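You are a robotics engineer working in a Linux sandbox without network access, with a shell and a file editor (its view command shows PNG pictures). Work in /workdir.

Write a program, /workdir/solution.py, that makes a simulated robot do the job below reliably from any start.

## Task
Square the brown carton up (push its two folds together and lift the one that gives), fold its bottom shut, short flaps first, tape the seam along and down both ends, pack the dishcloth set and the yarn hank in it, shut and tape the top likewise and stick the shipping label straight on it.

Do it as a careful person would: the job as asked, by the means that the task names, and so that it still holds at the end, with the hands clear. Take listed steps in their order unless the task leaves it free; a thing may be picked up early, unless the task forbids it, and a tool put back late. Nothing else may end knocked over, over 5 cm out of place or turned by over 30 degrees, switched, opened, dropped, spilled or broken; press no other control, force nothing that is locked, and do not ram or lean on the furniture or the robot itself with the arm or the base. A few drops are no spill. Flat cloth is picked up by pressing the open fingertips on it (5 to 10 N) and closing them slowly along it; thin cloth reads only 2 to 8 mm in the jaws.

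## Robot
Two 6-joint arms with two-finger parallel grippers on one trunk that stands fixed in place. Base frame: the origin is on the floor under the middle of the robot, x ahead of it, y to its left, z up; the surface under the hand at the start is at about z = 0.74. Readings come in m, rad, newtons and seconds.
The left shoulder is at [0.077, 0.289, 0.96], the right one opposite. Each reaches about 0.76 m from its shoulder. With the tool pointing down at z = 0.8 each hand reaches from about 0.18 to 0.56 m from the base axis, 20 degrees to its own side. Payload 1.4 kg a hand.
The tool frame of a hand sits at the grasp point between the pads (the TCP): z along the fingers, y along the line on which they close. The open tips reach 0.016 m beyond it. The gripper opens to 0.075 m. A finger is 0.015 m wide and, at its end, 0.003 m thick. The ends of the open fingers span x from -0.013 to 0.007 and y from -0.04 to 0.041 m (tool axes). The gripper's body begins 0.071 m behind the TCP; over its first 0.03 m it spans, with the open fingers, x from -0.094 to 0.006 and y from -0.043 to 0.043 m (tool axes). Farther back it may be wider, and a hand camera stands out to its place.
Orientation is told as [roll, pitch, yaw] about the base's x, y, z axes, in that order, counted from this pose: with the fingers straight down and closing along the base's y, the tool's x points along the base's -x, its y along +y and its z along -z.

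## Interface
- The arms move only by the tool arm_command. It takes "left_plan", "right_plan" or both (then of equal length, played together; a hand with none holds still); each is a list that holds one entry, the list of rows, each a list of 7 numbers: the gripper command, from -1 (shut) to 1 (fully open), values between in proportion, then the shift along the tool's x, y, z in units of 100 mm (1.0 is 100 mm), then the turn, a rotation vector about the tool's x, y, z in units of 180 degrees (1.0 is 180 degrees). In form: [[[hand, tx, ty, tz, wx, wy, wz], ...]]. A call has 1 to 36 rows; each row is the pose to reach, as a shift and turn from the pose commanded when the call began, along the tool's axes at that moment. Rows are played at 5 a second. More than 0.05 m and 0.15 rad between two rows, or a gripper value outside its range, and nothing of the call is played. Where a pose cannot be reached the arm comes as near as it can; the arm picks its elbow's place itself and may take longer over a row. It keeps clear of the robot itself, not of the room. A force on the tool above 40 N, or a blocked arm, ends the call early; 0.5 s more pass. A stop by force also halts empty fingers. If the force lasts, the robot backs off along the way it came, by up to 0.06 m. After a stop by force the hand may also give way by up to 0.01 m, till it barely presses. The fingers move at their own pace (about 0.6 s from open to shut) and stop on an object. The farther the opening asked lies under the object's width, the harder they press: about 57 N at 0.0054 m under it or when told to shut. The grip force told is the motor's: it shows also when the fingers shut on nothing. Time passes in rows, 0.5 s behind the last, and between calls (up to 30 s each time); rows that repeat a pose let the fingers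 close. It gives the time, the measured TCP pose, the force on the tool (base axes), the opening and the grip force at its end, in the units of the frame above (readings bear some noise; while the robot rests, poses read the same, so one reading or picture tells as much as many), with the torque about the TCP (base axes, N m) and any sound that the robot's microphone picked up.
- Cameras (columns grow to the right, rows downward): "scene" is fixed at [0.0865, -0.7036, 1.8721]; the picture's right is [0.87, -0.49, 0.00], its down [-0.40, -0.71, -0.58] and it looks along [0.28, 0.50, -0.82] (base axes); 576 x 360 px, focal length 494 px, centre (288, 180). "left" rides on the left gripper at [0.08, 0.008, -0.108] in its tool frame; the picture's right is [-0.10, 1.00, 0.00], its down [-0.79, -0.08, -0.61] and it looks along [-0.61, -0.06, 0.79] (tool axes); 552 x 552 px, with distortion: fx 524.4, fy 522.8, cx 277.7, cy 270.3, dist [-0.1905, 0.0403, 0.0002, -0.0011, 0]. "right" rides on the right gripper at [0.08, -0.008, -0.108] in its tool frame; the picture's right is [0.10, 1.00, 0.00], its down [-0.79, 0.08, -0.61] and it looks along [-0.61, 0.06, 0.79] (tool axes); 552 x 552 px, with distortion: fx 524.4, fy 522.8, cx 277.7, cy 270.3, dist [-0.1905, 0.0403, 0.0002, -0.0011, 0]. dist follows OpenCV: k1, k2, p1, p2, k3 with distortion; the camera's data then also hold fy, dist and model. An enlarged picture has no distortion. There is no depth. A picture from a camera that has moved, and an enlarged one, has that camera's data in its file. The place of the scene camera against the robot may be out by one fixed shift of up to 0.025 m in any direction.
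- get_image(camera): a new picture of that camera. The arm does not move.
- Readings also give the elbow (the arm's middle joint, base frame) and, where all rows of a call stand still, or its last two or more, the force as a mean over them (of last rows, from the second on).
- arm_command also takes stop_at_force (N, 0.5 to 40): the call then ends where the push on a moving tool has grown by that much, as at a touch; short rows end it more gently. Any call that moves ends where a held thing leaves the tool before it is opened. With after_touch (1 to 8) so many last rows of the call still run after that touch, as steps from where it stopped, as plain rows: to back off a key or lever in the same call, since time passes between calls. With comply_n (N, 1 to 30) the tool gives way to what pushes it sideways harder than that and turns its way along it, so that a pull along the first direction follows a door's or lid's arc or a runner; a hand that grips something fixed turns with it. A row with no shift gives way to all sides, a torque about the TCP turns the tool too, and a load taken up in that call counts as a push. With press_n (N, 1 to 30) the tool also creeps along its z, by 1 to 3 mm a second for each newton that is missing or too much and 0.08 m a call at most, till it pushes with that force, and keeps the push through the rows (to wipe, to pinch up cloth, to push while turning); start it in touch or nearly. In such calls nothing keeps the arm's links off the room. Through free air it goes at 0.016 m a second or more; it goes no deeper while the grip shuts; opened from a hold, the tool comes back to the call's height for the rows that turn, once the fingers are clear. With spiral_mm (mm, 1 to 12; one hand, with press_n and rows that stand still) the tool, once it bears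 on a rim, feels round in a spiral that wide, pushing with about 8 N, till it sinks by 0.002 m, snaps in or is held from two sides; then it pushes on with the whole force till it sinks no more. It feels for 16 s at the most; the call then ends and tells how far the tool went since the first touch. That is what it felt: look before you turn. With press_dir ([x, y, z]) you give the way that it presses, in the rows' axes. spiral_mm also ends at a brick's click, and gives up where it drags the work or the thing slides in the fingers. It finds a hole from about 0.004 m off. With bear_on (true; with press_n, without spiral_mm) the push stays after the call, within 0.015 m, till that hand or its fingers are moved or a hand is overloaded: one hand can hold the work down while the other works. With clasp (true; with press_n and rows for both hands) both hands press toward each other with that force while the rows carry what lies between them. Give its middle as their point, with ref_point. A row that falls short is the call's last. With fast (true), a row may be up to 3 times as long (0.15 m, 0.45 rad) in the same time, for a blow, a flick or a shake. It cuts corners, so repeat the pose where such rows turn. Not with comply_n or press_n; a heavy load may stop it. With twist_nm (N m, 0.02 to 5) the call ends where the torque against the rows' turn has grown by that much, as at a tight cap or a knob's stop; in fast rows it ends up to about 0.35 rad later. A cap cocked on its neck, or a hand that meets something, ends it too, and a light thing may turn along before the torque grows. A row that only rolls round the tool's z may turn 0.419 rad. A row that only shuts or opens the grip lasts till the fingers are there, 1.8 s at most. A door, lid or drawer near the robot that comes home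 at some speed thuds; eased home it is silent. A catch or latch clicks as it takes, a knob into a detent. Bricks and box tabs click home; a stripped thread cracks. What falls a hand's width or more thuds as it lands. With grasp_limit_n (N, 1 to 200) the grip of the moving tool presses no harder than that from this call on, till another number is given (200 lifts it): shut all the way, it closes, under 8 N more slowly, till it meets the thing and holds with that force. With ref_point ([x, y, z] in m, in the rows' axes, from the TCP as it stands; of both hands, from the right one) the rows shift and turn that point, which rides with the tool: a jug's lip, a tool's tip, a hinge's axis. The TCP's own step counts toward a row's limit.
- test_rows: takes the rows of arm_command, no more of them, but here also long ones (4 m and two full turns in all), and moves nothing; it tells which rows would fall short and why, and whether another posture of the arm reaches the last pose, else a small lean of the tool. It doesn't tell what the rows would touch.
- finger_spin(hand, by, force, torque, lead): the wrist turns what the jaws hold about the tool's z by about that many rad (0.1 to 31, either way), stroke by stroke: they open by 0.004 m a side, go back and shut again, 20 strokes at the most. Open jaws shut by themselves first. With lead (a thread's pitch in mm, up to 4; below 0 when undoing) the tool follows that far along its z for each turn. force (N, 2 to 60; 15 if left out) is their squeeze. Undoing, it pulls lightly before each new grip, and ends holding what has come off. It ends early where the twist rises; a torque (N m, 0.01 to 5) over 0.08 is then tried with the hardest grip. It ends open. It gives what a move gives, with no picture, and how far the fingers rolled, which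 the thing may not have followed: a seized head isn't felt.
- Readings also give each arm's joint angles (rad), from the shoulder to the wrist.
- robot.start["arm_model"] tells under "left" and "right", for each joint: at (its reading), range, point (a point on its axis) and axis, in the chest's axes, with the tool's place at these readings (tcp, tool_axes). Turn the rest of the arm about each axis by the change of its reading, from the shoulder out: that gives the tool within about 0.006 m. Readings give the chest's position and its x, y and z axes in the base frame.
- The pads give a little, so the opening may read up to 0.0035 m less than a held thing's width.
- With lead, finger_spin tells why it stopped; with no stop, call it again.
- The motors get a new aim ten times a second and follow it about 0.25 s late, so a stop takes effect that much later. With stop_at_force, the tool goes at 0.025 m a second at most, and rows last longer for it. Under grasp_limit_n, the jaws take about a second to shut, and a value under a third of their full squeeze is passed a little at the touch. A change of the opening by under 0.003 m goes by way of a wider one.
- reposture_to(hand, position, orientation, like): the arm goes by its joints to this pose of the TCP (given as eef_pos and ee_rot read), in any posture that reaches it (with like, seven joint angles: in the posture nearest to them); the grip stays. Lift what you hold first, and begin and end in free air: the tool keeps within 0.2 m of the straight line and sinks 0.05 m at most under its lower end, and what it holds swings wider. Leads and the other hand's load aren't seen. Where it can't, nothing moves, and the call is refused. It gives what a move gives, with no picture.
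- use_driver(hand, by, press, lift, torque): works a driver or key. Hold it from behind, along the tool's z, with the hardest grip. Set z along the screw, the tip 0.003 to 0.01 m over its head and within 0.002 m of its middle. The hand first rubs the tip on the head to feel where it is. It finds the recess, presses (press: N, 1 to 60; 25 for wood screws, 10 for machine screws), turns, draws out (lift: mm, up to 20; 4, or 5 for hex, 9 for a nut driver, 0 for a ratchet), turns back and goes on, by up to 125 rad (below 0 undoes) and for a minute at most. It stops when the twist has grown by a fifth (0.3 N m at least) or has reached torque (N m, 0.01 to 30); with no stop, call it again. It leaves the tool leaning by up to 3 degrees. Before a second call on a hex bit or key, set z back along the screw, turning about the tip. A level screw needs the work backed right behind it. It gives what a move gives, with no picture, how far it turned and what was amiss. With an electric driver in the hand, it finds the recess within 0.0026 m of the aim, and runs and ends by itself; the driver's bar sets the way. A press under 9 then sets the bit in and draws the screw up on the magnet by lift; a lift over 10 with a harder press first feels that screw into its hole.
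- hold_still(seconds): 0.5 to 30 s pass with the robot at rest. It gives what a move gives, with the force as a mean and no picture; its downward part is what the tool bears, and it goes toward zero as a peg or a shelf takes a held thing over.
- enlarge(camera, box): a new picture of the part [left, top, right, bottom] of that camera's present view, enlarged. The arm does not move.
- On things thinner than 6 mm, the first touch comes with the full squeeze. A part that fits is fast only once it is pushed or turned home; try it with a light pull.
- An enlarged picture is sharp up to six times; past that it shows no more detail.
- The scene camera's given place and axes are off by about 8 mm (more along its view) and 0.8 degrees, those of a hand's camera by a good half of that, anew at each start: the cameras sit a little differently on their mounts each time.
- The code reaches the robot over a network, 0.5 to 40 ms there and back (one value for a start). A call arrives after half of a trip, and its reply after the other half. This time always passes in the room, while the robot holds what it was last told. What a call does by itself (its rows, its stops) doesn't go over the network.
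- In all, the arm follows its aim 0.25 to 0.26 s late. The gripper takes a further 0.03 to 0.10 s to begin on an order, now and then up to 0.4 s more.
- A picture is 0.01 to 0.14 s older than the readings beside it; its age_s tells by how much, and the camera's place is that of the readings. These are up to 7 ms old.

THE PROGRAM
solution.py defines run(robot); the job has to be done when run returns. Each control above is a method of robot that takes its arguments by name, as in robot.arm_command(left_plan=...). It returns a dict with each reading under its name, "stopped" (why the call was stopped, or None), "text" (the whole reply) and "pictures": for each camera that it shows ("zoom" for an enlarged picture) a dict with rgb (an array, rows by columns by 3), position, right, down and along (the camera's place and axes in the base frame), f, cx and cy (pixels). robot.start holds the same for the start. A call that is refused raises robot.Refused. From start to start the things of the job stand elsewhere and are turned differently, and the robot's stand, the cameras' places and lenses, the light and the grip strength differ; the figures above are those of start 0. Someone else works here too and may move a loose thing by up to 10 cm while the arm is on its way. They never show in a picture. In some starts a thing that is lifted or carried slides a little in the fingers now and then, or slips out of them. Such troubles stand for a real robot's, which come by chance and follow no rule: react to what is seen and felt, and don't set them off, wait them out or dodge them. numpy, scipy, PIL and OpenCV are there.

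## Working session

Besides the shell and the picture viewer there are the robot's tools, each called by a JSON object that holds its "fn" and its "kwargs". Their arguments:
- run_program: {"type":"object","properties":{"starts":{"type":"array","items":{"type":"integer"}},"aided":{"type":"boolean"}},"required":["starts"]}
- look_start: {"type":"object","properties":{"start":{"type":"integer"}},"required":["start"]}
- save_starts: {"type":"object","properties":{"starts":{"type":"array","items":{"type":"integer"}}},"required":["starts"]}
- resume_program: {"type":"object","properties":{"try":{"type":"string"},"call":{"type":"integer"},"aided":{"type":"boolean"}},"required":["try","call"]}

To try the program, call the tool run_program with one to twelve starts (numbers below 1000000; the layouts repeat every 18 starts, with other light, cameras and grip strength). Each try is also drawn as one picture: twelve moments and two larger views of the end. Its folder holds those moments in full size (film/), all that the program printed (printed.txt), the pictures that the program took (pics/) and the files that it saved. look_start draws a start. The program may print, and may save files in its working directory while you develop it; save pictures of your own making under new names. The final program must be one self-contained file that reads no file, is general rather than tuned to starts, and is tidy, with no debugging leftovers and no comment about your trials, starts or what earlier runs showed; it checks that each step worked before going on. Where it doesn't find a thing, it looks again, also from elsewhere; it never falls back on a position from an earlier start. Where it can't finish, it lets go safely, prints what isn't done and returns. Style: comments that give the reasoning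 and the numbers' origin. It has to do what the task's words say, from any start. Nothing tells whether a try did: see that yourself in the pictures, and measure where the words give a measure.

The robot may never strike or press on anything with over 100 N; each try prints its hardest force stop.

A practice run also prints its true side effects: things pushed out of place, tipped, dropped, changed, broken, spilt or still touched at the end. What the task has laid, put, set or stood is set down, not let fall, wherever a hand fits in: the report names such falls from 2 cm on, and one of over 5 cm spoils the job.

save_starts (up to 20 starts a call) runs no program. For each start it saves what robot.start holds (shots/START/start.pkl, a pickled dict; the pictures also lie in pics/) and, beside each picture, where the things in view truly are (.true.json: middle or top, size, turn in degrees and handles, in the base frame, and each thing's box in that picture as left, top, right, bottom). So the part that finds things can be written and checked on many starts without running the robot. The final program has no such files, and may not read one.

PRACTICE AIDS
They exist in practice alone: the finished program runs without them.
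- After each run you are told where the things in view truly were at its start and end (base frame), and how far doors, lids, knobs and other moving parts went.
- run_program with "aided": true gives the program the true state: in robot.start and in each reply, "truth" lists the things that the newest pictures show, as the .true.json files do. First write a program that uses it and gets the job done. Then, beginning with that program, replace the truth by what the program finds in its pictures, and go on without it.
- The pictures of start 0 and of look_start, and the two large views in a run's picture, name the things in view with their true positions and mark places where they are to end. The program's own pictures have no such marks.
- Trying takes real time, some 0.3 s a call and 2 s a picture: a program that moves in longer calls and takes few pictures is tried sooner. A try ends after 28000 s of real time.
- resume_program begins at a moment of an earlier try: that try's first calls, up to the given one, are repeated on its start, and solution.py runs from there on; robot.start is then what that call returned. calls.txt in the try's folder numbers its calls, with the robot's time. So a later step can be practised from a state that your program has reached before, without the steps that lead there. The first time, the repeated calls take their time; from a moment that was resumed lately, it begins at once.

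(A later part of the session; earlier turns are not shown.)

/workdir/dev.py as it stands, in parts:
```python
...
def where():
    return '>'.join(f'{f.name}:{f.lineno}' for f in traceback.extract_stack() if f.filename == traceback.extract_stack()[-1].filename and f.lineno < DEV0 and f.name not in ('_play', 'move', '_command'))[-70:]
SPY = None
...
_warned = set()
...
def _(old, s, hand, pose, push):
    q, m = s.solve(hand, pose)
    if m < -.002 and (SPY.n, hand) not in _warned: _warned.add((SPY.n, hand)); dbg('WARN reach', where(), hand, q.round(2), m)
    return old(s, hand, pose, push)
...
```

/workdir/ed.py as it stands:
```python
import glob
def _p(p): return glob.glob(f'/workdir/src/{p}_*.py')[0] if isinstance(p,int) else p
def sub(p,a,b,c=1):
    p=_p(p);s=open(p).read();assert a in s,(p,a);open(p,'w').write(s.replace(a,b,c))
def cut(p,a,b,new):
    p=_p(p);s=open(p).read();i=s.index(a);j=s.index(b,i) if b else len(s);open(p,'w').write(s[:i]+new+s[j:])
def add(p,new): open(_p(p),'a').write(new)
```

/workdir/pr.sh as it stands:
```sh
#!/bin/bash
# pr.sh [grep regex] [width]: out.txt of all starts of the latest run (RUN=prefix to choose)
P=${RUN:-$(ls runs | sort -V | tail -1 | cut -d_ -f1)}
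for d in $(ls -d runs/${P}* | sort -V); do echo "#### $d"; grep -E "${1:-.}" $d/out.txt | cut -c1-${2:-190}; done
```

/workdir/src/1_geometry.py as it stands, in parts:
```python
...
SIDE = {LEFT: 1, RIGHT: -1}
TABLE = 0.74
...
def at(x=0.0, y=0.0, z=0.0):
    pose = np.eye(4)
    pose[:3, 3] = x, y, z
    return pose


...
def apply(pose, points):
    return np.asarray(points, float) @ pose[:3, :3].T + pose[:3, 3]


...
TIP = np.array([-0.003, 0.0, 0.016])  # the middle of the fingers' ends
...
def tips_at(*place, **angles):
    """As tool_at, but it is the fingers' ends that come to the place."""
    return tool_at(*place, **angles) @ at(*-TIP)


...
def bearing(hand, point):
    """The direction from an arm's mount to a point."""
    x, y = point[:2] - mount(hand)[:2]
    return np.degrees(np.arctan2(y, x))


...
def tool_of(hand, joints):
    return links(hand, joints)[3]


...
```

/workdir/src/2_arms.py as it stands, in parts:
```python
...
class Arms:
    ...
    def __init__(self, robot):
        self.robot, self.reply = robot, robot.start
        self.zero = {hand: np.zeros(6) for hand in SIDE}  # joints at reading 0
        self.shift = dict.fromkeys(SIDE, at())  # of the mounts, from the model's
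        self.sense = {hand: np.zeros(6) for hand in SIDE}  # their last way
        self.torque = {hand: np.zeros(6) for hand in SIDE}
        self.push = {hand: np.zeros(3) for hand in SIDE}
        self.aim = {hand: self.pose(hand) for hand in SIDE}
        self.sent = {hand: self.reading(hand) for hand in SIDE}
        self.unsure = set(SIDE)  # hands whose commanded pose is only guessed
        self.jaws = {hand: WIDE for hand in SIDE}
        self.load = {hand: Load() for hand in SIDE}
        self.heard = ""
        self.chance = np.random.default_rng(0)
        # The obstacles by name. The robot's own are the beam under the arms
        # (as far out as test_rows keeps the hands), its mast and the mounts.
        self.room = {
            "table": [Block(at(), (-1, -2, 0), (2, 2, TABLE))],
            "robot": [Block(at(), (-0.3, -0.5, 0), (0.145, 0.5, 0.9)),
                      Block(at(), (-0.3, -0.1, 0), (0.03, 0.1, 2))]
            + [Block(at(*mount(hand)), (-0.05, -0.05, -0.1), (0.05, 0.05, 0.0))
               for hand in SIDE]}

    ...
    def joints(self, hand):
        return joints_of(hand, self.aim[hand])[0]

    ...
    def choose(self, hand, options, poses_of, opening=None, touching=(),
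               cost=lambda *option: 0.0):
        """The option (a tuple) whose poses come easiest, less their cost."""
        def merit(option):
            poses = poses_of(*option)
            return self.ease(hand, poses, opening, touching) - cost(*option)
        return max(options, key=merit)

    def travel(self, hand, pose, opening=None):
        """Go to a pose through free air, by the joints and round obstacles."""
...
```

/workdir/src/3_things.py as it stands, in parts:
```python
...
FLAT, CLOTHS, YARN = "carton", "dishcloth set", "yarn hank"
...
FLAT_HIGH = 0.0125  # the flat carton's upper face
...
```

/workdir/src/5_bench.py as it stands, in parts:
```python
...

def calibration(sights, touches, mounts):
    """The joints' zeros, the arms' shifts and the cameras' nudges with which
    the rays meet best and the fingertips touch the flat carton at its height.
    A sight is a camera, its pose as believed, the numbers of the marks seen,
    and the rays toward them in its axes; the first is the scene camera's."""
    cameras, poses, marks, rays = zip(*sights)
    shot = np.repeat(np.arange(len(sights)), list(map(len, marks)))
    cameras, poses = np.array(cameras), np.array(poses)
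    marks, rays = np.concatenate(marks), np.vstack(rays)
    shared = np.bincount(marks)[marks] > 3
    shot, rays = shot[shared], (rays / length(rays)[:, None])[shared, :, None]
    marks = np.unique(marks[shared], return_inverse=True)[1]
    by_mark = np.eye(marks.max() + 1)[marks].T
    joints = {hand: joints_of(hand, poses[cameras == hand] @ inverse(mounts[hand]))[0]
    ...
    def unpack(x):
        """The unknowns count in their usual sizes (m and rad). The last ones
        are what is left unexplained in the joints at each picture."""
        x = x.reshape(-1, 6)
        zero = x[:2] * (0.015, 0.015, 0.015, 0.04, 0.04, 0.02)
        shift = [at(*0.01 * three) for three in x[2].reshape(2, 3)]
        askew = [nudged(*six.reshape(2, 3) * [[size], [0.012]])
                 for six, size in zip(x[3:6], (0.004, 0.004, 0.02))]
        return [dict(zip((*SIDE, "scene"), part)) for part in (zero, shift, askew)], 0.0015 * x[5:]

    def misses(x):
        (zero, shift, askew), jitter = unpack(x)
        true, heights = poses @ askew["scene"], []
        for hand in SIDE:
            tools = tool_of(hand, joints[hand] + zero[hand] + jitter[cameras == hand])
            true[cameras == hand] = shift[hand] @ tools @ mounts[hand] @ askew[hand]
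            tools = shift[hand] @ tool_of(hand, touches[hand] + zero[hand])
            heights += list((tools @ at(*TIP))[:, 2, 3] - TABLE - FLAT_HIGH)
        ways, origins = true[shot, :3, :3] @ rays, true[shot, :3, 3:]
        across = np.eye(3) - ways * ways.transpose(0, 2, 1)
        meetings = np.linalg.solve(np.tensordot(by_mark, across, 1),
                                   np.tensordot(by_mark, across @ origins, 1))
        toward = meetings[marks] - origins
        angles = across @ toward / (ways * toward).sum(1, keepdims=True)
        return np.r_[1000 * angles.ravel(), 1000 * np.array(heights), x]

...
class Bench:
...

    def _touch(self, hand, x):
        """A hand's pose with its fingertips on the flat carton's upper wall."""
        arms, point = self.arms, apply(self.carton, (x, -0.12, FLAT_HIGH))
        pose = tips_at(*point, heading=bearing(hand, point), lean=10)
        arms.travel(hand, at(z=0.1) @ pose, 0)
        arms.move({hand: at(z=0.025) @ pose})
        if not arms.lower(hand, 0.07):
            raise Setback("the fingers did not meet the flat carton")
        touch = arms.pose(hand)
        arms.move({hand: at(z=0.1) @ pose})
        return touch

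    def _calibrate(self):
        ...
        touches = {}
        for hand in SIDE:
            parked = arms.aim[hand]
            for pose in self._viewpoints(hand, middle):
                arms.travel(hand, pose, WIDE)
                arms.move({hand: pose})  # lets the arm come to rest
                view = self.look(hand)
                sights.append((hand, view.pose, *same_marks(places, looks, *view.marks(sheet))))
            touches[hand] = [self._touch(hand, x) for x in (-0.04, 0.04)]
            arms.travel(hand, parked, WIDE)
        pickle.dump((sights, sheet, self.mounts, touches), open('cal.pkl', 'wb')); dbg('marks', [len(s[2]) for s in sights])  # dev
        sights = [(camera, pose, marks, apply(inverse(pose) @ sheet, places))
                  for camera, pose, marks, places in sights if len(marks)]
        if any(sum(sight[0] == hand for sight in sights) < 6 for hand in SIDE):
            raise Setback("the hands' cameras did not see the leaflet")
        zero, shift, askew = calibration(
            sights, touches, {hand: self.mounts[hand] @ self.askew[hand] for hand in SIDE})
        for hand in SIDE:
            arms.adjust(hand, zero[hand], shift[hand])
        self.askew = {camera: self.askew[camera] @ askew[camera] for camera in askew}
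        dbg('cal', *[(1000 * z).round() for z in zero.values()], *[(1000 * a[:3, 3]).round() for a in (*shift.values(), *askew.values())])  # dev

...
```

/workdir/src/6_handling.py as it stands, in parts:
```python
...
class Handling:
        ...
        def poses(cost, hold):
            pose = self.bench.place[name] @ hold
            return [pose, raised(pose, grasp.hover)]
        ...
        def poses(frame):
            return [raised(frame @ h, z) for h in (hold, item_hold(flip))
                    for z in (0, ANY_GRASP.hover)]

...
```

```bash
cd /workdir && ./pr.sh '==|cal|marks|gauge|WARN|!!|File|Err' 190
```

```text
#### runs/049_start0
[0] == STEP 0 finding the things t 0.0 cpu 1
[43] WARN reach survey:1096>_calibrate:1152>_touch:1125 left [ 0.82  1.35  0.24  1.38  1.57 -0.  ] -0.1617
[44] WARN reach survey:1096>_calibrate:1152>_touch:1126>lower:382 left [ 0.82  1.46  0.24  1.27  1.57 -0.  ] -0.8331
[45] WARN reach survey:1096>_calibrate:1152>_touch:1126>lower:382 left [ 0.82  1.47  0.24  1.26  1.57 -0.  ] -0.8245
[46] WARN reach survey:1096>_calibrate:1152>_touch:1126>lower:382 left [ 0.82  1.48  0.24  1.24  1.57 -0.  ] -0.8168
[47] WARN reach survey:1096>_calibrate:1152>_touch:1126>lower:382 left [ 0.82  1.5   0.24  1.23  1.57 -0.  ] -0.8103
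[48] WARN reach survey:1096>_calibrate:1152>_touch:1129 left [ 0.82  1.46  0.24  1.27  1.57 -0.  ] -0.8302
[49] WARN reach survey:1096>_calibrate:1152>_touch:1124>travel:496 left [0.81 1.32 0.24 1.4  1.57 0.  ] -0.6543
[50] WARN reach survey:1096>_calibrate:1152>_touch:1125 left [ 0.71  1.36  0.24  1.37  1.57 -0.  ] -0.1934
[51] WARN reach survey:1096>_calibrate:1152>_touch:1126>lower:382 left [ 0.71  1.46  0.24  1.27  1.57 -0.  ] -1.1846
[52] WARN reach survey:1096>_calibrate:1152>_touch:1126>lower:382 left [ 0.71  1.47  0.24  1.25  1.57 -0.  ] -1.1764
[53] WARN reach survey:1096>_calibrate:1152>_touch:1126>lower:382 left [ 0.71  1.49  0.24  1.24  1.57 -0.  ] -1.1692
[54] WARN reach survey:1096>_calibrate:1152>_touch:1126>lower:382 left [ 0.71  1.5   0.24  1.23  1.57 -0.  ] -1.163
[55] WARN reach survey:1096>_calibrate:1152>_touch:1129 left [ 0.71  1.47  0.24  1.26  1.57 -0.  ] -1.1819
[56] WARN reach survey:1096>_calibrate:1153>travel:496 left [0.7  1.33 0.24 1.39 1.57 0.  ] -0.9934
[100] WARN reach survey:1096>_calibrate:1152>_touch:1129 right [0.33 1.32 0.24 1.41 1.57 0.  ] -0.0223
[102] marks [1026, 83, 91, 84, 64, 99, 105, 85, 97, 83, 109, 160, 193, 150, 186, 114, 97, 167, 193, 140, 233]
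[102] cal [-10.  11.  14.  42. -66.   7.] [ -8.  -2.  16.  23. -31. -16.] [3. 6. 8.] [-5. -0.  4.] [ 3. -0.  6.] [1. 1. 1.] [ 18.  12. -12.]
[114] gauge (-18-0j) 0.1868 res [-3.+3.j  3.+1.j -0.-0.j  1.-5.j -1.+1.j]
[114] == DONE t 190.2 T wall - b[-,-,-,-] t[-,-,-,-]
#### runs/049_start13
[0] == STEP 0 finding the things t 0.0 cpu 1
[44] WARN reach survey:1096>_calibrate:1152>_touch:1129 left [ 0.63  1.32  0.24  1.41  1.57 -0.  ] -0.0285
[46] WARN reach survey:1096>_calibrate:1152>_touch:1125 left [ 0.52  1.34  0.24  1.39  1.57 -0.  ] -0.1112
[47] WARN reach survey:1096>_calibrate:1152>_touch:1126>lower:382 left [ 0.52  1.45  0.24  1.28  1.57 -0.  ] -0.4688
[48] WARN reach survey:1096>_calibrate:1152>_touch:1126>lower:382 left [ 0.52  1.46  0.24  1.26  1.57 -0.  ] -0.4595
[49] WARN reach survey:1096>_calibrate:1152>_touch:1126>lower:382 left [ 0.52  1.48  0.24  1.25  1.57 -0.  ] -0.4514
[50] WARN reach survey:1096>_calibrate:1152>_touch:1126>lower:382 left [ 0.52  1.49  0.24  1.24  1.57 -0.  ] -0.4444
[51] WARN reach survey:1096>_calibrate:1152>_touch:1126>lower:382 left [ 0.52  1.5   0.24  1.22  1.57 -0.  ] -0.4386
[52] WARN reach survey:1096>_calibrate:1152>_touch:1129 left [ 0.52  1.46  0.24  1.26  1.57 -0.  ] -0.4585
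[53] WARN reach survey:1096>_calibrate:1153>travel:496 left [0.51 1.29 0.24 1.43 1.57 0.  ] -0.3124
[94] WARN reach survey:1096>_calibrate:1152>_touch:1125 right [ 0.55  1.34  0.24  1.38  1.57 -0.  ] -0.132
[95] WARN reach survey:1096>_calibrate:1152>_touch:1126>lower:382 right [ 0.55  1.45  0.24  1.28  1.57 -0.  ] -0.5513
[96] WARN reach survey:1096>_calibrate:1152>_touch:1126>lower:382 right [ 0.55  1.46  0.24  1.26  1.57 -0.  ] -0.5422
[97] WARN reach survey:1096>_calibrate:1152>_touch:1126>lower:382 right [ 0.55  1.48  0.24  1.25  1.57 -0.  ] -0.5342
[98] WARN reach survey:1096>_calibrate:1152>_touch:1126>lower:382 right [ 0.55  1.49  0.24  1.24  1.57 -0.  ] -0.5273
[99] WARN reach survey:1096>_calibrate:1152>_touch:1126>lower:382 right [ 0.55  1.51  0.24  1.22  1.57 -0.  ] -0.5215
[100] WARN reach survey:1096>_calibrate:1152>_touch:1129 right [ 0.55  1.47  0.24  1.26  1.57 -0.  ] -0.5411
[101] WARN reach survey:1096>_calibrate:1153>travel:496 right [0.52 1.3  0.24 1.42 1.57 0.01] -0.3525
[103] marks [1040, 121, 69, 75, 114, 71, 82, 96, 118, 110, 54, 173, 149, 161, 142, 166, 169, 203, 189, 163, 193]
[103] cal [ -8.  19. -19. -82. -49.  13.] [ 11. -34.  33.  10.  44. -39.] [-13.  -3.  -7.] [ 13.  -1. -10.] [-2.  3.  3.] [ 2. -3.  5.] [-9. -1. 24.]
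[116] gauge (3-19j) -0.1342 res [ 1. +8.j  0.-13.j  2. -1.j -2. -1.j -1. +6.j]
[116] == DONE t 194.2 T wall 2 b[0,-,0,-] t[0,-,-,-]
```

```bash
cd /workdir && python3 - <<'E'
from ed import *
sub(5,"def calibration(sights, touches, mounts):","def calibration(sights, touches, mounts, home):")
sub(5,'''the first is the scene camera's."""''','''the first is the scene camera's.
    In their posture at the start (home), the hands are within 5 mm or so."""''')
sub(5,"at(*0.01 * three)","at(*0.02 * three)")
sub(5,"true, heights = poses","true, gaps = poses")
cut(5,"            tools = shift[hand] @ tool_of(hand, touches","        ways, origins",'''            touch, start = shift[hand] @ tool_of(hand, [touches[hand], home[hand]] + zero[hand])
            gaps += [apply(touch, TIP)[2] - TABLE - FLAT_HIGH,
                     *(start - tool_of(hand, home[hand]))[:3, 3] / 5]
''')
sub(5,"np.array(heights), x]","np.array(gaps), x]  # mrad and mm")
sub(5,"self.askew[hand] for hand in SIDE})","self.askew[hand] for hand in SIDE},\n            arms.home)")
sub(5,"self.mounts, touches)","self.mounts, touches, arms.home)")
sub(2,"        self.unsure = set","        self.home = {hand: self.joints(hand) for hand in SIDE}\n        self.unsure = set")
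sub(5,"[self._touch(hand, x) for x in (-0.04, 0.04)]","self._touch(hand)")
sub(5,"def _touch(self, hand, x)","def _touch(self, hand)")
cut(5,"        arms, point = self.arms, apply(self.carton","        arms.travel(hand, at(z=0.1)",'''        def poses(y, lean):
            point = apply(self.carton, (0, y, FLAT_HIGH))
            pose = tips_at(*point, heading=bearing(hand, point), lean=lean)
            return [pose, at(z=0.1) @ pose, at(z=-0.04) @ pose]

        arms, options = self.arms, product((-0.08, -0.14, -0.2), range(5, 50, 5))
        pose = poses(*arms.choose(hand, options, poses, 0, (FLAT, "table", "not yet seen"),
                                  lambda y, lean: lean / 100))[0]
''')
sub('dev.py',"(SPY.n, hand) not in _warned: _warned.add((SPY.n, hand))","(SPY.n // 10, where(), hand) not in _warned: _warned.add((SPY.n // 10, where(), hand))")
E
python3 build.py 4
```

```text
(no output)
```

{"fn": "run_program", "kwargs": {"starts": [0,13], "aided": true}}

```text
start 0: the program ran to its end; ended at 248 s after 133 calls; force stops 1, the hardest at 40 N; side effects: none; picture: runs/050_start0/film.png
truly, at the start (base frame, m): brown carton middle [0.488, -0.075, 0.742], turned -70.0 degrees; dishcloth set middle [0.402, 0.171, 0.765], turned -100.0 degrees; brown carton inside top [0.446, -0.09, 0.818], turned -70.0 degrees; yarn hank middle [0.6, 0.201, 0.766], turned -78.0 degrees; shipping label middle [0.603, -0.386, 0.815], turned -78.0 degrees; brown carton front bottom flap middle [0.404, -0.104, 0.742], turned to 0.0 degrees (shut 90.0, open 0.0); brown carton back bottom flap middle [0.454, -0.246, 0.751], turned to 0.0 degrees (shut 90.0, open 0.0); brown carton left bottom flap middle [0.396, -0.07, 0.748], turned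 to 0.0 degrees (shut 90.0, open 0.0); brown carton back wall middle [0.538, -0.216, 0.751], turned to 178.0 degrees (shut 90.0, open 0.0); brown carton left wall middle [0.476, -0.042, 0.748], turned to 2.0 degrees (shut 90.0, open 0.0); brown carton front top flap middle [0.571, -0.045, 0.742], turned to 0.0 degrees (shut 90.0, open 0.0); brown carton left top flap middle [0.556, -0.013, 0.748], turned to 0.0 degrees (shut 90.0, open 0.0); brown carton back top flap middle [0.622, -0.186, 0.751], turned to 0.0 degrees (shut 90.0, open 0.0); label feeder middle [0.629, -0.38, 0.777], turned -78.0 degrees; red tape gun middle [0.419, -0.508, 0.769], turned -74.0 degrees
truly, at the end (base frame, m): dishcloth set middle [0.308, 0.371, 0.765], turned 91.0 degrees; brown carton inside top [0.392, 0.04, 0.818], turned -88.0 degrees; yarn hank middle [0.6, 0.201, 0.766], turned -78.0 degrees; shipping label middle [0.603, -0.386, 0.815], turned -78.0 degrees; brown carton right wall middle [0.444, -0.143, 0.744], turned to 2.0 degrees (shut 90.0, open 0.0); brown carton back wall middle [0.442, -0.108, 0.751], turned to 178.0 degrees (shut 90.0, open 0.0); brown carton left wall middle [0.435, 0.077, 0.748], turned to 2.0 degrees (shut 90.0, open 0.0); brown carton right bottom flap middle [0.359, -0.146, 0.744], turned to 0.0 degrees (shut 90.0, open 0.0); brown carton left bottom flap middle [0.35, 0.074, 0.748], turned to 0.0 degrees (shut 90.0, open 0.0); brown carton back bottom flap middle [0.354, -0.111, 0.751], turned to 0.0 degrees (shut 90.0, open 0.0); brown carton back top flap middle [0.531, -0.105, 0.751], turned to 0.0 degrees (shut 90.0, open 0.0); brown carton left top flap middle [0.52, 0.08, 0.748], turned to 0.0 degrees (shut 90.0, open 0.0); brown carton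 front bottom flap middle [0.348, 0.038, 0.742], turned to 0.1 degrees (shut 90.0, open 0.0); brown carton front top flap middle [0.525, 0.045, 0.742], turned to 0.0 degrees (shut 90.0, open 0.0); label feeder middle [0.629, -0.38, 0.777], turned -78.0 degrees; red tape gun middle [0.419, -0.508, 0.769], turned -74.0 degrees
truly, parts that move: brown carton front bottom flap turns from 90 (shut) to 0 (open) degrees: 0 at the start, 0 to 0.1 on the way, 0.1 at the end; brown carton back bottom flap turns from 90 (shut) to 0 (open) degrees: 0 at the start, 0 to 0 on the way, 0 at the end; brown carton left bottom flap turns from 90 (shut) to 0 (open) degrees: 0 at the start, 0 to 0 on the way, 0 at the end; brown carton back wall turns from 90 (shut) to 0 (open) degrees: 178 at the start, 178 to 178 on the way, 178 at the end; brown carton left wall turns from 90 (shut) to 0 (open) degrees: 2 at the start, 2 to 2 on the way, 2 at the end; brown carton front top flap turns from 90 (shut) to 0 (open) degrees: 0 at the start, 0 to 0 on the way, 0 at the end; brown carton left top flap turns from 90 (shut) to 0 (open) degrees: 0 at the start, 0 to 0 on the way, 0 at the end; brown carton back top flap turns from 90 (shut) to 0 (open) degrees: 0 at the start, 0 to 0 on the way, 0 at the end

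start 13: the program ran to its end; ended at 327 s after 165 calls; force stops 0; side effects: none; picture: runs/050_start13/film.png
truly, at the start (base frame, m): brown carton middle [0.51, 0.138, 0.742], turned -80.0 degrees; dishcloth set middle [0.47, 0.448, 0.765], turned -109.0 degrees; brown carton inside top [0.466, 0.13, 0.818], turned -80.0 degrees; yarn hank middle [0.689, 0.369, 0.766], turned -112.0 degrees; shipping label middle [0.699, -0.285, 0.815], turned -94.0 degrees; brown carton left bottom flap middle [0.42, 0.158, 0.748], turned to 0.0 degrees (shut 90.0, open 0.0); brown carton front bottom flap middle [0.423, 0.123, 0.742], turned to 0.0 degrees (shut 90.0, open 0.0); brown carton back bottom flap middle [0.449, -0.025, 0.751], turned to 0.0 degrees (shut 90.0, open 0.0); brown carton right bottom flap middle [0.458, -0.059, 0.744], turned to -0.0 degrees (shut 90.0, open 0.0); brown carton left wall middle [0.504, 0.173, 0.748], turned to 2.0 degrees (shut 90.0, open 0.0); brown carton back wall middle [0.536, -0.009, 0.751], turned to 178.0 degrees (shut 90.0, open 0.0); brown carton left top flap middle [0.588, 0.187, 0.748], turned to 0.0 degrees (shut 90.0, open 0.0); brown carton front top flap middle [0.598, 0.154, 0.742], turned to 0.0 degrees (shut 90.0, open 0.0); brown carton back top flap middle [0.624, 0.006, 0.751], turned to 0.0 degrees (shut 90.0, open 0.0)
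truly, at the end (base frame, m): brown carton middle [0.457, 0.096, 0.742], turned -68.0 degrees; dishcloth set middle [0.436, 0.458, 0.765], turned 180.0 degrees; brown carton inside top [0.415, 0.079, 0.818], turned -68.0 degrees; yarn hank middle [0.689, 0.369, 0.766], turned -112.0 degrees; shipping label middle [0.699, -0.285, 0.815], turned -94.0 degrees; brown carton back bottom flap middle [0.43, -0.076, 0.751], turned to 0.5 degrees (shut 90.0, open 0.0); brown carton left wall middle [0.444, 0.129, 0.748], turned to 2.0 degrees (shut 90.0, open 0.0); brown carton right bottom flap middle [0.447, -0.107, 0.744], turned to -0.1 degrees (shut 90.0, open 0.0); brown carton left top flap middle [0.522, 0.16, 0.748], turned to 0.0 degrees (shut 90.0, open 0.0); brown carton front top flap middle [0.539, 0.129, 0.742], turned to 0.0 degrees (shut 90.0, open 0.0); brown carton back wall middle [0.513, -0.043, 0.751], turned to 178.0 degrees (shut 90.0, open 0.0); brown carton left bottom flap middle [0.365, 0.097, 0.748], turned to -0.0 degrees (shut 90.0, open 0.0); brown carton front bottom flap middle [0.374, 0.063, 0.742], turned to 0.1 degrees (shut 90.0, open 0.0); brown carton back top flap middle [0.595, -0.01, 0.751], turned to 0.0 degrees (shut 90.0, open 0.0); red tape gun middle [0.545, -0.332, 0.769], turned -99.0 degrees; label feeder middle [0.725, -0.287, 0.777], turned -94.0 degrees
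truly, parts that move: brown carton left bottom flap turns from 90 (shut) to 0 (open) degrees: 0 at the start, 0 to 0 on the way, -0 at the end; brown carton front bottom flap turns from 90 (shut) to 0 (open) degrees: 0 at the start, 0 to 0.1 on the way, 0.1 at the end; brown carton back bottom flap turns from 90 (shut) to 0 (open) degrees: 0 at the start, 0 to 0.5 on the way, 0.5 at the end; brown carton right bottom flap turns from 90 (shut) to 0 (open) degrees: -0 at the start, -0.1 to -0 on the way, -0.1 at the end; brown carton left wall turns from 90 (shut) to 0 (open) degrees: 2 at the start, 2 to 2 on the way, 2 at the end; brown carton back wall turns from 90 (shut) to 0 (open) degrees: 178 at the start, 178 to 178 on the way, 178 at the end; brown carton left top flap turns from 90 (shut) to 0 (open) degrees: 0 at the start, 0 to 0 on the way, 0 at the end; brown carton front top flap turns from 90 (shut) to 0 (open) degrees: 0 at the start, 0 to 0 on the way, 0 at the end
```

```bash
cd /workdir && ./pr.sh '==|cal|gauge|WARN|!!|File|Err|hand|take|table|sq (2|22 18|40) |] carton|clamp' 165
```

```text
#### runs/050_start0
[0] == STEP 0 finding the things t 0.0 cpu 1
[86] cal [ -9.  18.   5.  42. -67.   7.] [-11.   4.  10.  23. -33. -17.] [14.  5.  4.] [ 5. -1.  4.] [ 3. -0.  4.] [1. 0. 2.] [26. 10. -6.]
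[98] gauge (-6-2j) 0.1468 res [-0.+6.j  3.-1.j -2.-2.j  1.-4.j -2.+1.j]
[99] == STEP 1 making room t 154.8 cpu 15
[101] find dishcloth set hand (0.398, 0.164, 79.0) ('T', [0.395, 0.169, 0.765], -99.9, 0, '')
[103] take dishcloth set 0.0542 [-0.002 -0.001 -0.   ] (0.398, 0.164, 79.0) ('T', [0.393, 0.17, 0.765], -99.9, 0, '')
[109] == STEP 2 laying the flat carton ready t 178.6 cpu 17
[129] == STEP 3 squaring the carton up t 235.6 cpu 21
[132] table [-0.005  0.139 -0.   ] [-0.005 -0.284 -0.   ]
[133] !! square_up:1619>push_folds_together:1436 stopped stopped in row 5 (left hand): the force on the tool passed its limit at 40 N (the readings are from after th
[133] == FAILED Setback('stopped in row 5 (left hand): the force on the tool passed its limit at 40 N (the readings are from after the stop); the commanded pose is n
#### runs/050_start13
[0] == STEP 0 finding the things t 0.0 cpu 0
[89] cal [-12.   7.  -9. -78. -48.  12.] [ 13.  -1.   1.  11.  39. -36.] [-21.   6.   2.] [3. 7. 0.] [-2.  3.  4.] [ 1. -2.  1.] [-11.  -8.  22.]
[102] gauge (-4-1j) 0.0706 res [-2.+6.j  0.-7.j  3.+2.j -1.-3.j -0.+3.j]
[103] == STEP 1 making room t 156.5 cpu 14
[105] find dishcloth set hand (0.465, 0.444, 71.0) ('T', [0.466, 0.447, 0.765], -108.9, 0, '')
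[107] take dishcloth set 0.0542 [-0.001  0.002 -0.004] (0.465, 0.444, 71.0) ('T', [0.464, 0.448, 0.765], -107.9, 0, '')
[113] == STEP 2 laying the flat carton ready t 176.7 cpu 16
[165] == FAILED Setback('the flat carton did not slide') T wall 2 b[0,-,0,0] t[0,-,0,0] 
```

```bash
cd /workdir && ls && wc -l src/*.py && cat src/1_geometry.py
```

```text
build.py
dev.py
dry.py
ed.py
exp
feat.py
last.sh
lib.py
mont.py
ortho.py
pics
pr.sh
runs
scan
shots
solution.py
src
start0
v
w.sh
xb.py
  262 src/1_geometry.py
  278 src/2_arms.py
   96 src/3_things.py
  238 src/4_sight.py
  331 src/5_bench.py
  127 src/6_handling.py
  202 src/7_carton.py
   96 src/9_job.py
  192 src/x0.py
 1822 total
"""Make up a flat carton, tape its bottom, pack it, tape its top and label it.

Lengths are in metres and forces in newtons. Joint angles are in radians, all
other angles in degrees. A pose is a 4 x 4 matrix in the base frame.
"""
from dataclasses import dataclass
from functools import partial
from itertools import product

import cv2
import numpy as np
from scipy.optimize import least_squares, minimize
from scipy.spatial import cKDTree
from scipy.spatial.transform import Rotation

LEFT, RIGHT = "left", "right"
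SIDE = {LEFT: 1, RIGHT: -1}
TABLE = 0.74
WIDE = 0.075  # the jaws' full opening


class Setback(Exception):
    """A step did not have the effect that it should have had."""


# ------------------------------------------------------------------ geometry

def at(x=0.0, y=0.0, z=0.0):
    pose = np.eye(4)
    pose[:3, 3] = x, y, z
    return pose


def about(axis, degrees):
    """A turn about a coordinate axis; an array of angles gives a stack."""
    angle = np.radians(degrees)
    pose = np.zeros(angle.shape + (4, 4)) + np.eye(4)
    i, j = (axis + 1) % 3, (axis + 2) % 3
    pose[..., i, i] = pose[..., j, j] = np.cos(angle)
    pose[..., j, i] = np.sin(angle)
    pose[..., i, j] = -np.sin(angle)
    return pose


def rx(degrees):
    return about(0, degrees)


def ry(degrees):
    return about(1, degrees)


def rz(degrees):
    return about(2, degrees)


inverse = np.linalg.inv


def length(vectors):
    return np.linalg.norm(vectors, axis=-1)


def apply(pose, points):
    return np.asarray(points, float) @ pose[:3, :3].T + pose[:3, 3]


def on_table(x, y, yaw=0.0):
    return at(x, y, TABLE) @ rz(yaw)


def yaw_of(pose):
    return np.degrees(np.arctan2(pose[1, 0], pose[0, 0]))


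def wrap(degrees, period=360):
    return (degrees + period / 2) % period - period / 2


def apart(a, b):
    return length(a[:3, 3] - b[:3, 3])


def turn_between(a, b):
    """The rotation vector (rad) from pose a to pose b, in a's axes."""
    return Rotation.from_matrix(a[:3, :3].T @ b[:3, :3]).as_rotvec()


def blend(a, b, share):
    pose = a + share * (b - a)
    step = Rotation.from_rotvec(share * turn_between(a, b))
    pose[:3, :3] = a[:3, :3] @ step.as_matrix()
    return pose


def nudged(shift, turn):
    """A pose from a shift and a rotation vector (rad)."""
    pose = at(*shift)
    pose[:3, :3] = Rotation.from_rotvec(turn).as_matrix()
    return pose


def corners(xs, ys, zs):
    return np.array(list(product(xs, ys, zs)), float)


DOWN = np.diag([-1.0, 1.0, -1.0, 1.0])  # the tool at roll = pitch = yaw = 0
TIP = np.array([-0.003, 0.0, 0.016])  # the middle of the fingers' ends


def tool_at(x, y, z, heading=0.0, lean=0.0, roll=0.0, spin=0.0):
    """The TCP's pose. From straight down, the fingers lean to point toward
    the heading, roll to point to its left, and spin about their own axis."""
    return at(x, y, z) @ rz(heading) @ ry(-lean) @ rx(roll) @ rz(spin) @ DOWN


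def tips_at(*place, **angles):
    """As tool_at, but it is the fingers' ends that come to the place."""
    return tool_at(*place, **angles) @ at(*-TIP)


def from_end(hand, x, out, z, slant, lean=0.0, camera=1):
    """Fingers that come in from the hand's own end of the carton, slanted
    inward and closing across it, with their ends `out` from its middle. The
    hand's camera is on the inner side (1) or the outer one (-1)."""
    side = SIDE[hand]
    return tips_at(x, side * out, z, lean=lean, roll=-side * slant,
                   spin=90 * side * camera)


# ------------------------------------------------------------- the arm model

# Link lengths and joint ranges are those of robot.start["arm_model"].
LOWEST = np.array([-2.583, -1.536, 0.035, -1.536, 0.035, -2.059])
HIGHEST = np.array([3.019, 2.059, 3.054, 1.536, 3.107, 2.059])
UPPER_ARM, FOREARM, FOREARM_RISE, WRIST = 0.264, 0.245, 0.06, 0.074
SHOULDER_OUT = 0.02
WRIST_TO_TCP = np.array([0.044, 0.0, 0.1663])
# Measured: a motor's torque over its deflection (N m / rad), and how far
# friction makes it trail its aim while it moves (rad).
STIFFNESS = np.array([80.0, 80.0, 80.0, 14.0, 12.0, 10.0])
TRAIL = np.array([0.006, 0.011, 0.010, 0.007, 0.009, 0.009])
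# Measured with the cameras: what the readings miss. Behind the motors, the
# joints flex (rad / N m), have play (rad), and sag under a level link (rad).
FLEX = np.array([0.001, 0.001, 0.001, 0.008, 0.008, 0.008])
PLAY = np.array([0.0027, 0.0007, 0.0005, 0.0003, 0.0009, 0.0007])
SAG = np.array([0.008, 0.005, 0.009])


def mount(hand):
    return np.array([0.06, 0.3 * SIDE[hand], 0.96])


def bearing(hand, point):
    """The direction from an arm's mount to a point."""
    x, y = point[:2] - mount(hand)[:2]
    return np.degrees(np.arctan2(y, x))


def links(hand, joints):
    """The poses of upper arm, forearm, wrist and tool."""
    side, q = SIDE[hand], np.degrees(np.moveaxis(joints, -1, 0))
    upper = at(*mount(hand)) @ rz(-side * q[0]) @ at(SHOULDER_OUT) @ ry(q[1])
    fore = upper @ at(z=UPPER_ARM) @ ry(q[2] - 90)
    wrist = fore @ at(FOREARM, 0, FOREARM_RISE) @ ry(q[3])
    tool = (wrist @ at(WRIST) @ rz(side * (q[4] - 90)) @ rx(-side * q[5])
            @ ry(90) @ at(*WRIST_TO_TCP))
    return upper, fore, wrist, tool


def tool_of(hand, joints):
    return links(hand, joints)[3]


def joints_of(hand, poses, zero=0.0):
    """The joint angles for poses, and how far (rad) they stay from the limits
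    of range and reach; that is negative for a pose out of reach. The limits
    hold both for the joints and for their readings, which are `zero` less."""
    side, poses = SIDE[hand], np.asarray(poses)
    centre = poses[..., :3, 3] - poses[..., :3, :3] @ WRIST_TO_TCP
    x, y, z = np.moveaxis(centre - mount(hand), -1, 0)
    swing = np.arctan2(y, x)
    rest = rz(-np.degrees(swing)) @ poses @ ry(-90)
    pitch = np.arctan2(-rest[..., 2, 0], rest[..., 0, 0])
    yaw = np.arcsin(np.clip(rest[..., 1, 0], -1, 1))
    roll = np.arctan2(-rest[..., 1, 2], rest[..., 1, 1])
    out = np.hypot(x, y) - SHOULDER_OUT - WRIST * np.cos(pitch)
    up = z + WRIST * np.sin(pitch)
    a, b, span = UPPER_ARM, np.hypot(FOREARM, FOREARM_RISE), np.hypot(out, up)
    bend = np.arccos(np.clip((span**2 - a**2 - b**2) / (2 * a * b), -1, 1))
    shoulder = (np.arctan2(out, up)
                - np.arctan2(b * np.sin(bend), a + b * np.cos(bend)))
    elbow = bend + np.arctan2(FOREARM_RISE, FOREARM)
    joints = np.stack([-side * swing, shoulder, elbow,
                       pitch - shoulder - elbow + np.pi / 2,
                       np.pi / 2 + side * yaw, -side * roll], -1)
    spare = np.minimum(joints - LOWEST - np.maximum(zero, 0),
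                       HIGHEST + np.minimum(zero, 0) - joints).min(-1)
    return joints, np.minimum(spare, 10 * (a + b - span))


def torques(hand, joints, point, force):
    """The joint torques with which a point of the tool exerts a force."""
    nudge = 1e-5
    tools = tool_of(hand, joints + nudge * np.eye(7, 6))
    places = (tools @ np.append(point, 1))[:, :3]
    return (places[:6] - places[6]) @ force / nudge


# The arm's bulk as balls (x, y, z, radius) on its links, from the gripper's
# given spans and from pictures of the arm. A finger is a wedge.
UPPER_ARM_BALLS = [(0, 0, z, 0.045) for z in (0.1, 0.155, 0.21, 0.264)]
FOREARM_BALLS = [(x, 0, 0.06, 0.04) for x in (0.03, 0.085, 0.14, 0.195, 0.245)]
WRIST_BALLS = [(0.03, 0, 0.04, 0.035), (0.074, 0, 0.06, 0.04)]
PALM_BALLS = (
    [(x, y, -0.088, 0.017) for x in (-0.012, -0.076) for y in (-0.03, 0, 0.03)]
    + [(-0.044, 0, z, 0.033) for z in (-0.115, -0.145, -0.175)]
    + [(0.015, 0, -0.11, 0.008), (0.045, 0, -0.11, 0.008),
       (0.08, 0, -0.11, 0.02)])
FINGER_BALLS = np.array(
    [(-0.003, 0.002, 0.012, 0.004), (-0.006, 0.002, -0.005, 0.006)]
    + [(x, 0.005, -0.028, 0.008) for x in (-0.003, -0.022)]
    + [(x, 0.01, -0.05, 0.011) for x in (-0.005, -0.028, -0.05)]
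    + [(x, 0.016, -0.07, 0.014) for x in (-0.008, -0.033, -0.058, -0.082)])


def hand_balls(opening):
    finger = FINGER_BALLS + (0, opening / 2, 0, 0)
    return np.vstack([finger, finger * (1, -1, 1, 1), PALM_BALLS])


def place_balls(poses, balls):
    """Balls given in a frame, at each of that frame's poses."""
    balls = np.asarray(balls, float)
    points = np.column_stack([balls[:, :3], np.ones(len(balls))])
    placed = points @ np.swapaxes(poses, -1, -2)
    placed[..., 3] = balls[:, 3]
    return placed


@dataclass
class Block:
    """A box in a frame of its own, between two opposite corners."""
    frame: np.ndarray
    low: tuple
    high: tuple

    def distance(self, points):
        """How far points are outside of it (negative inside)."""
        local = apply(inverse(self.frame), points)
        beyond = np.maximum(self.low - local, local - self.high)
        return length(np.maximum(beyond, 0)) + np.minimum(beyond.max(-1), 0)

    def gap(self, balls):
        return (self.distance(balls[..., :3]) - balls[..., 3]).min(-1)


def gap_between(balls, others):
    spans = length(balls[..., :, None, :3] - others[..., None, :, :3])
    return (spans - balls[..., :, None, 3] - others[..., None, :, 3]).min((-2, -1))
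```

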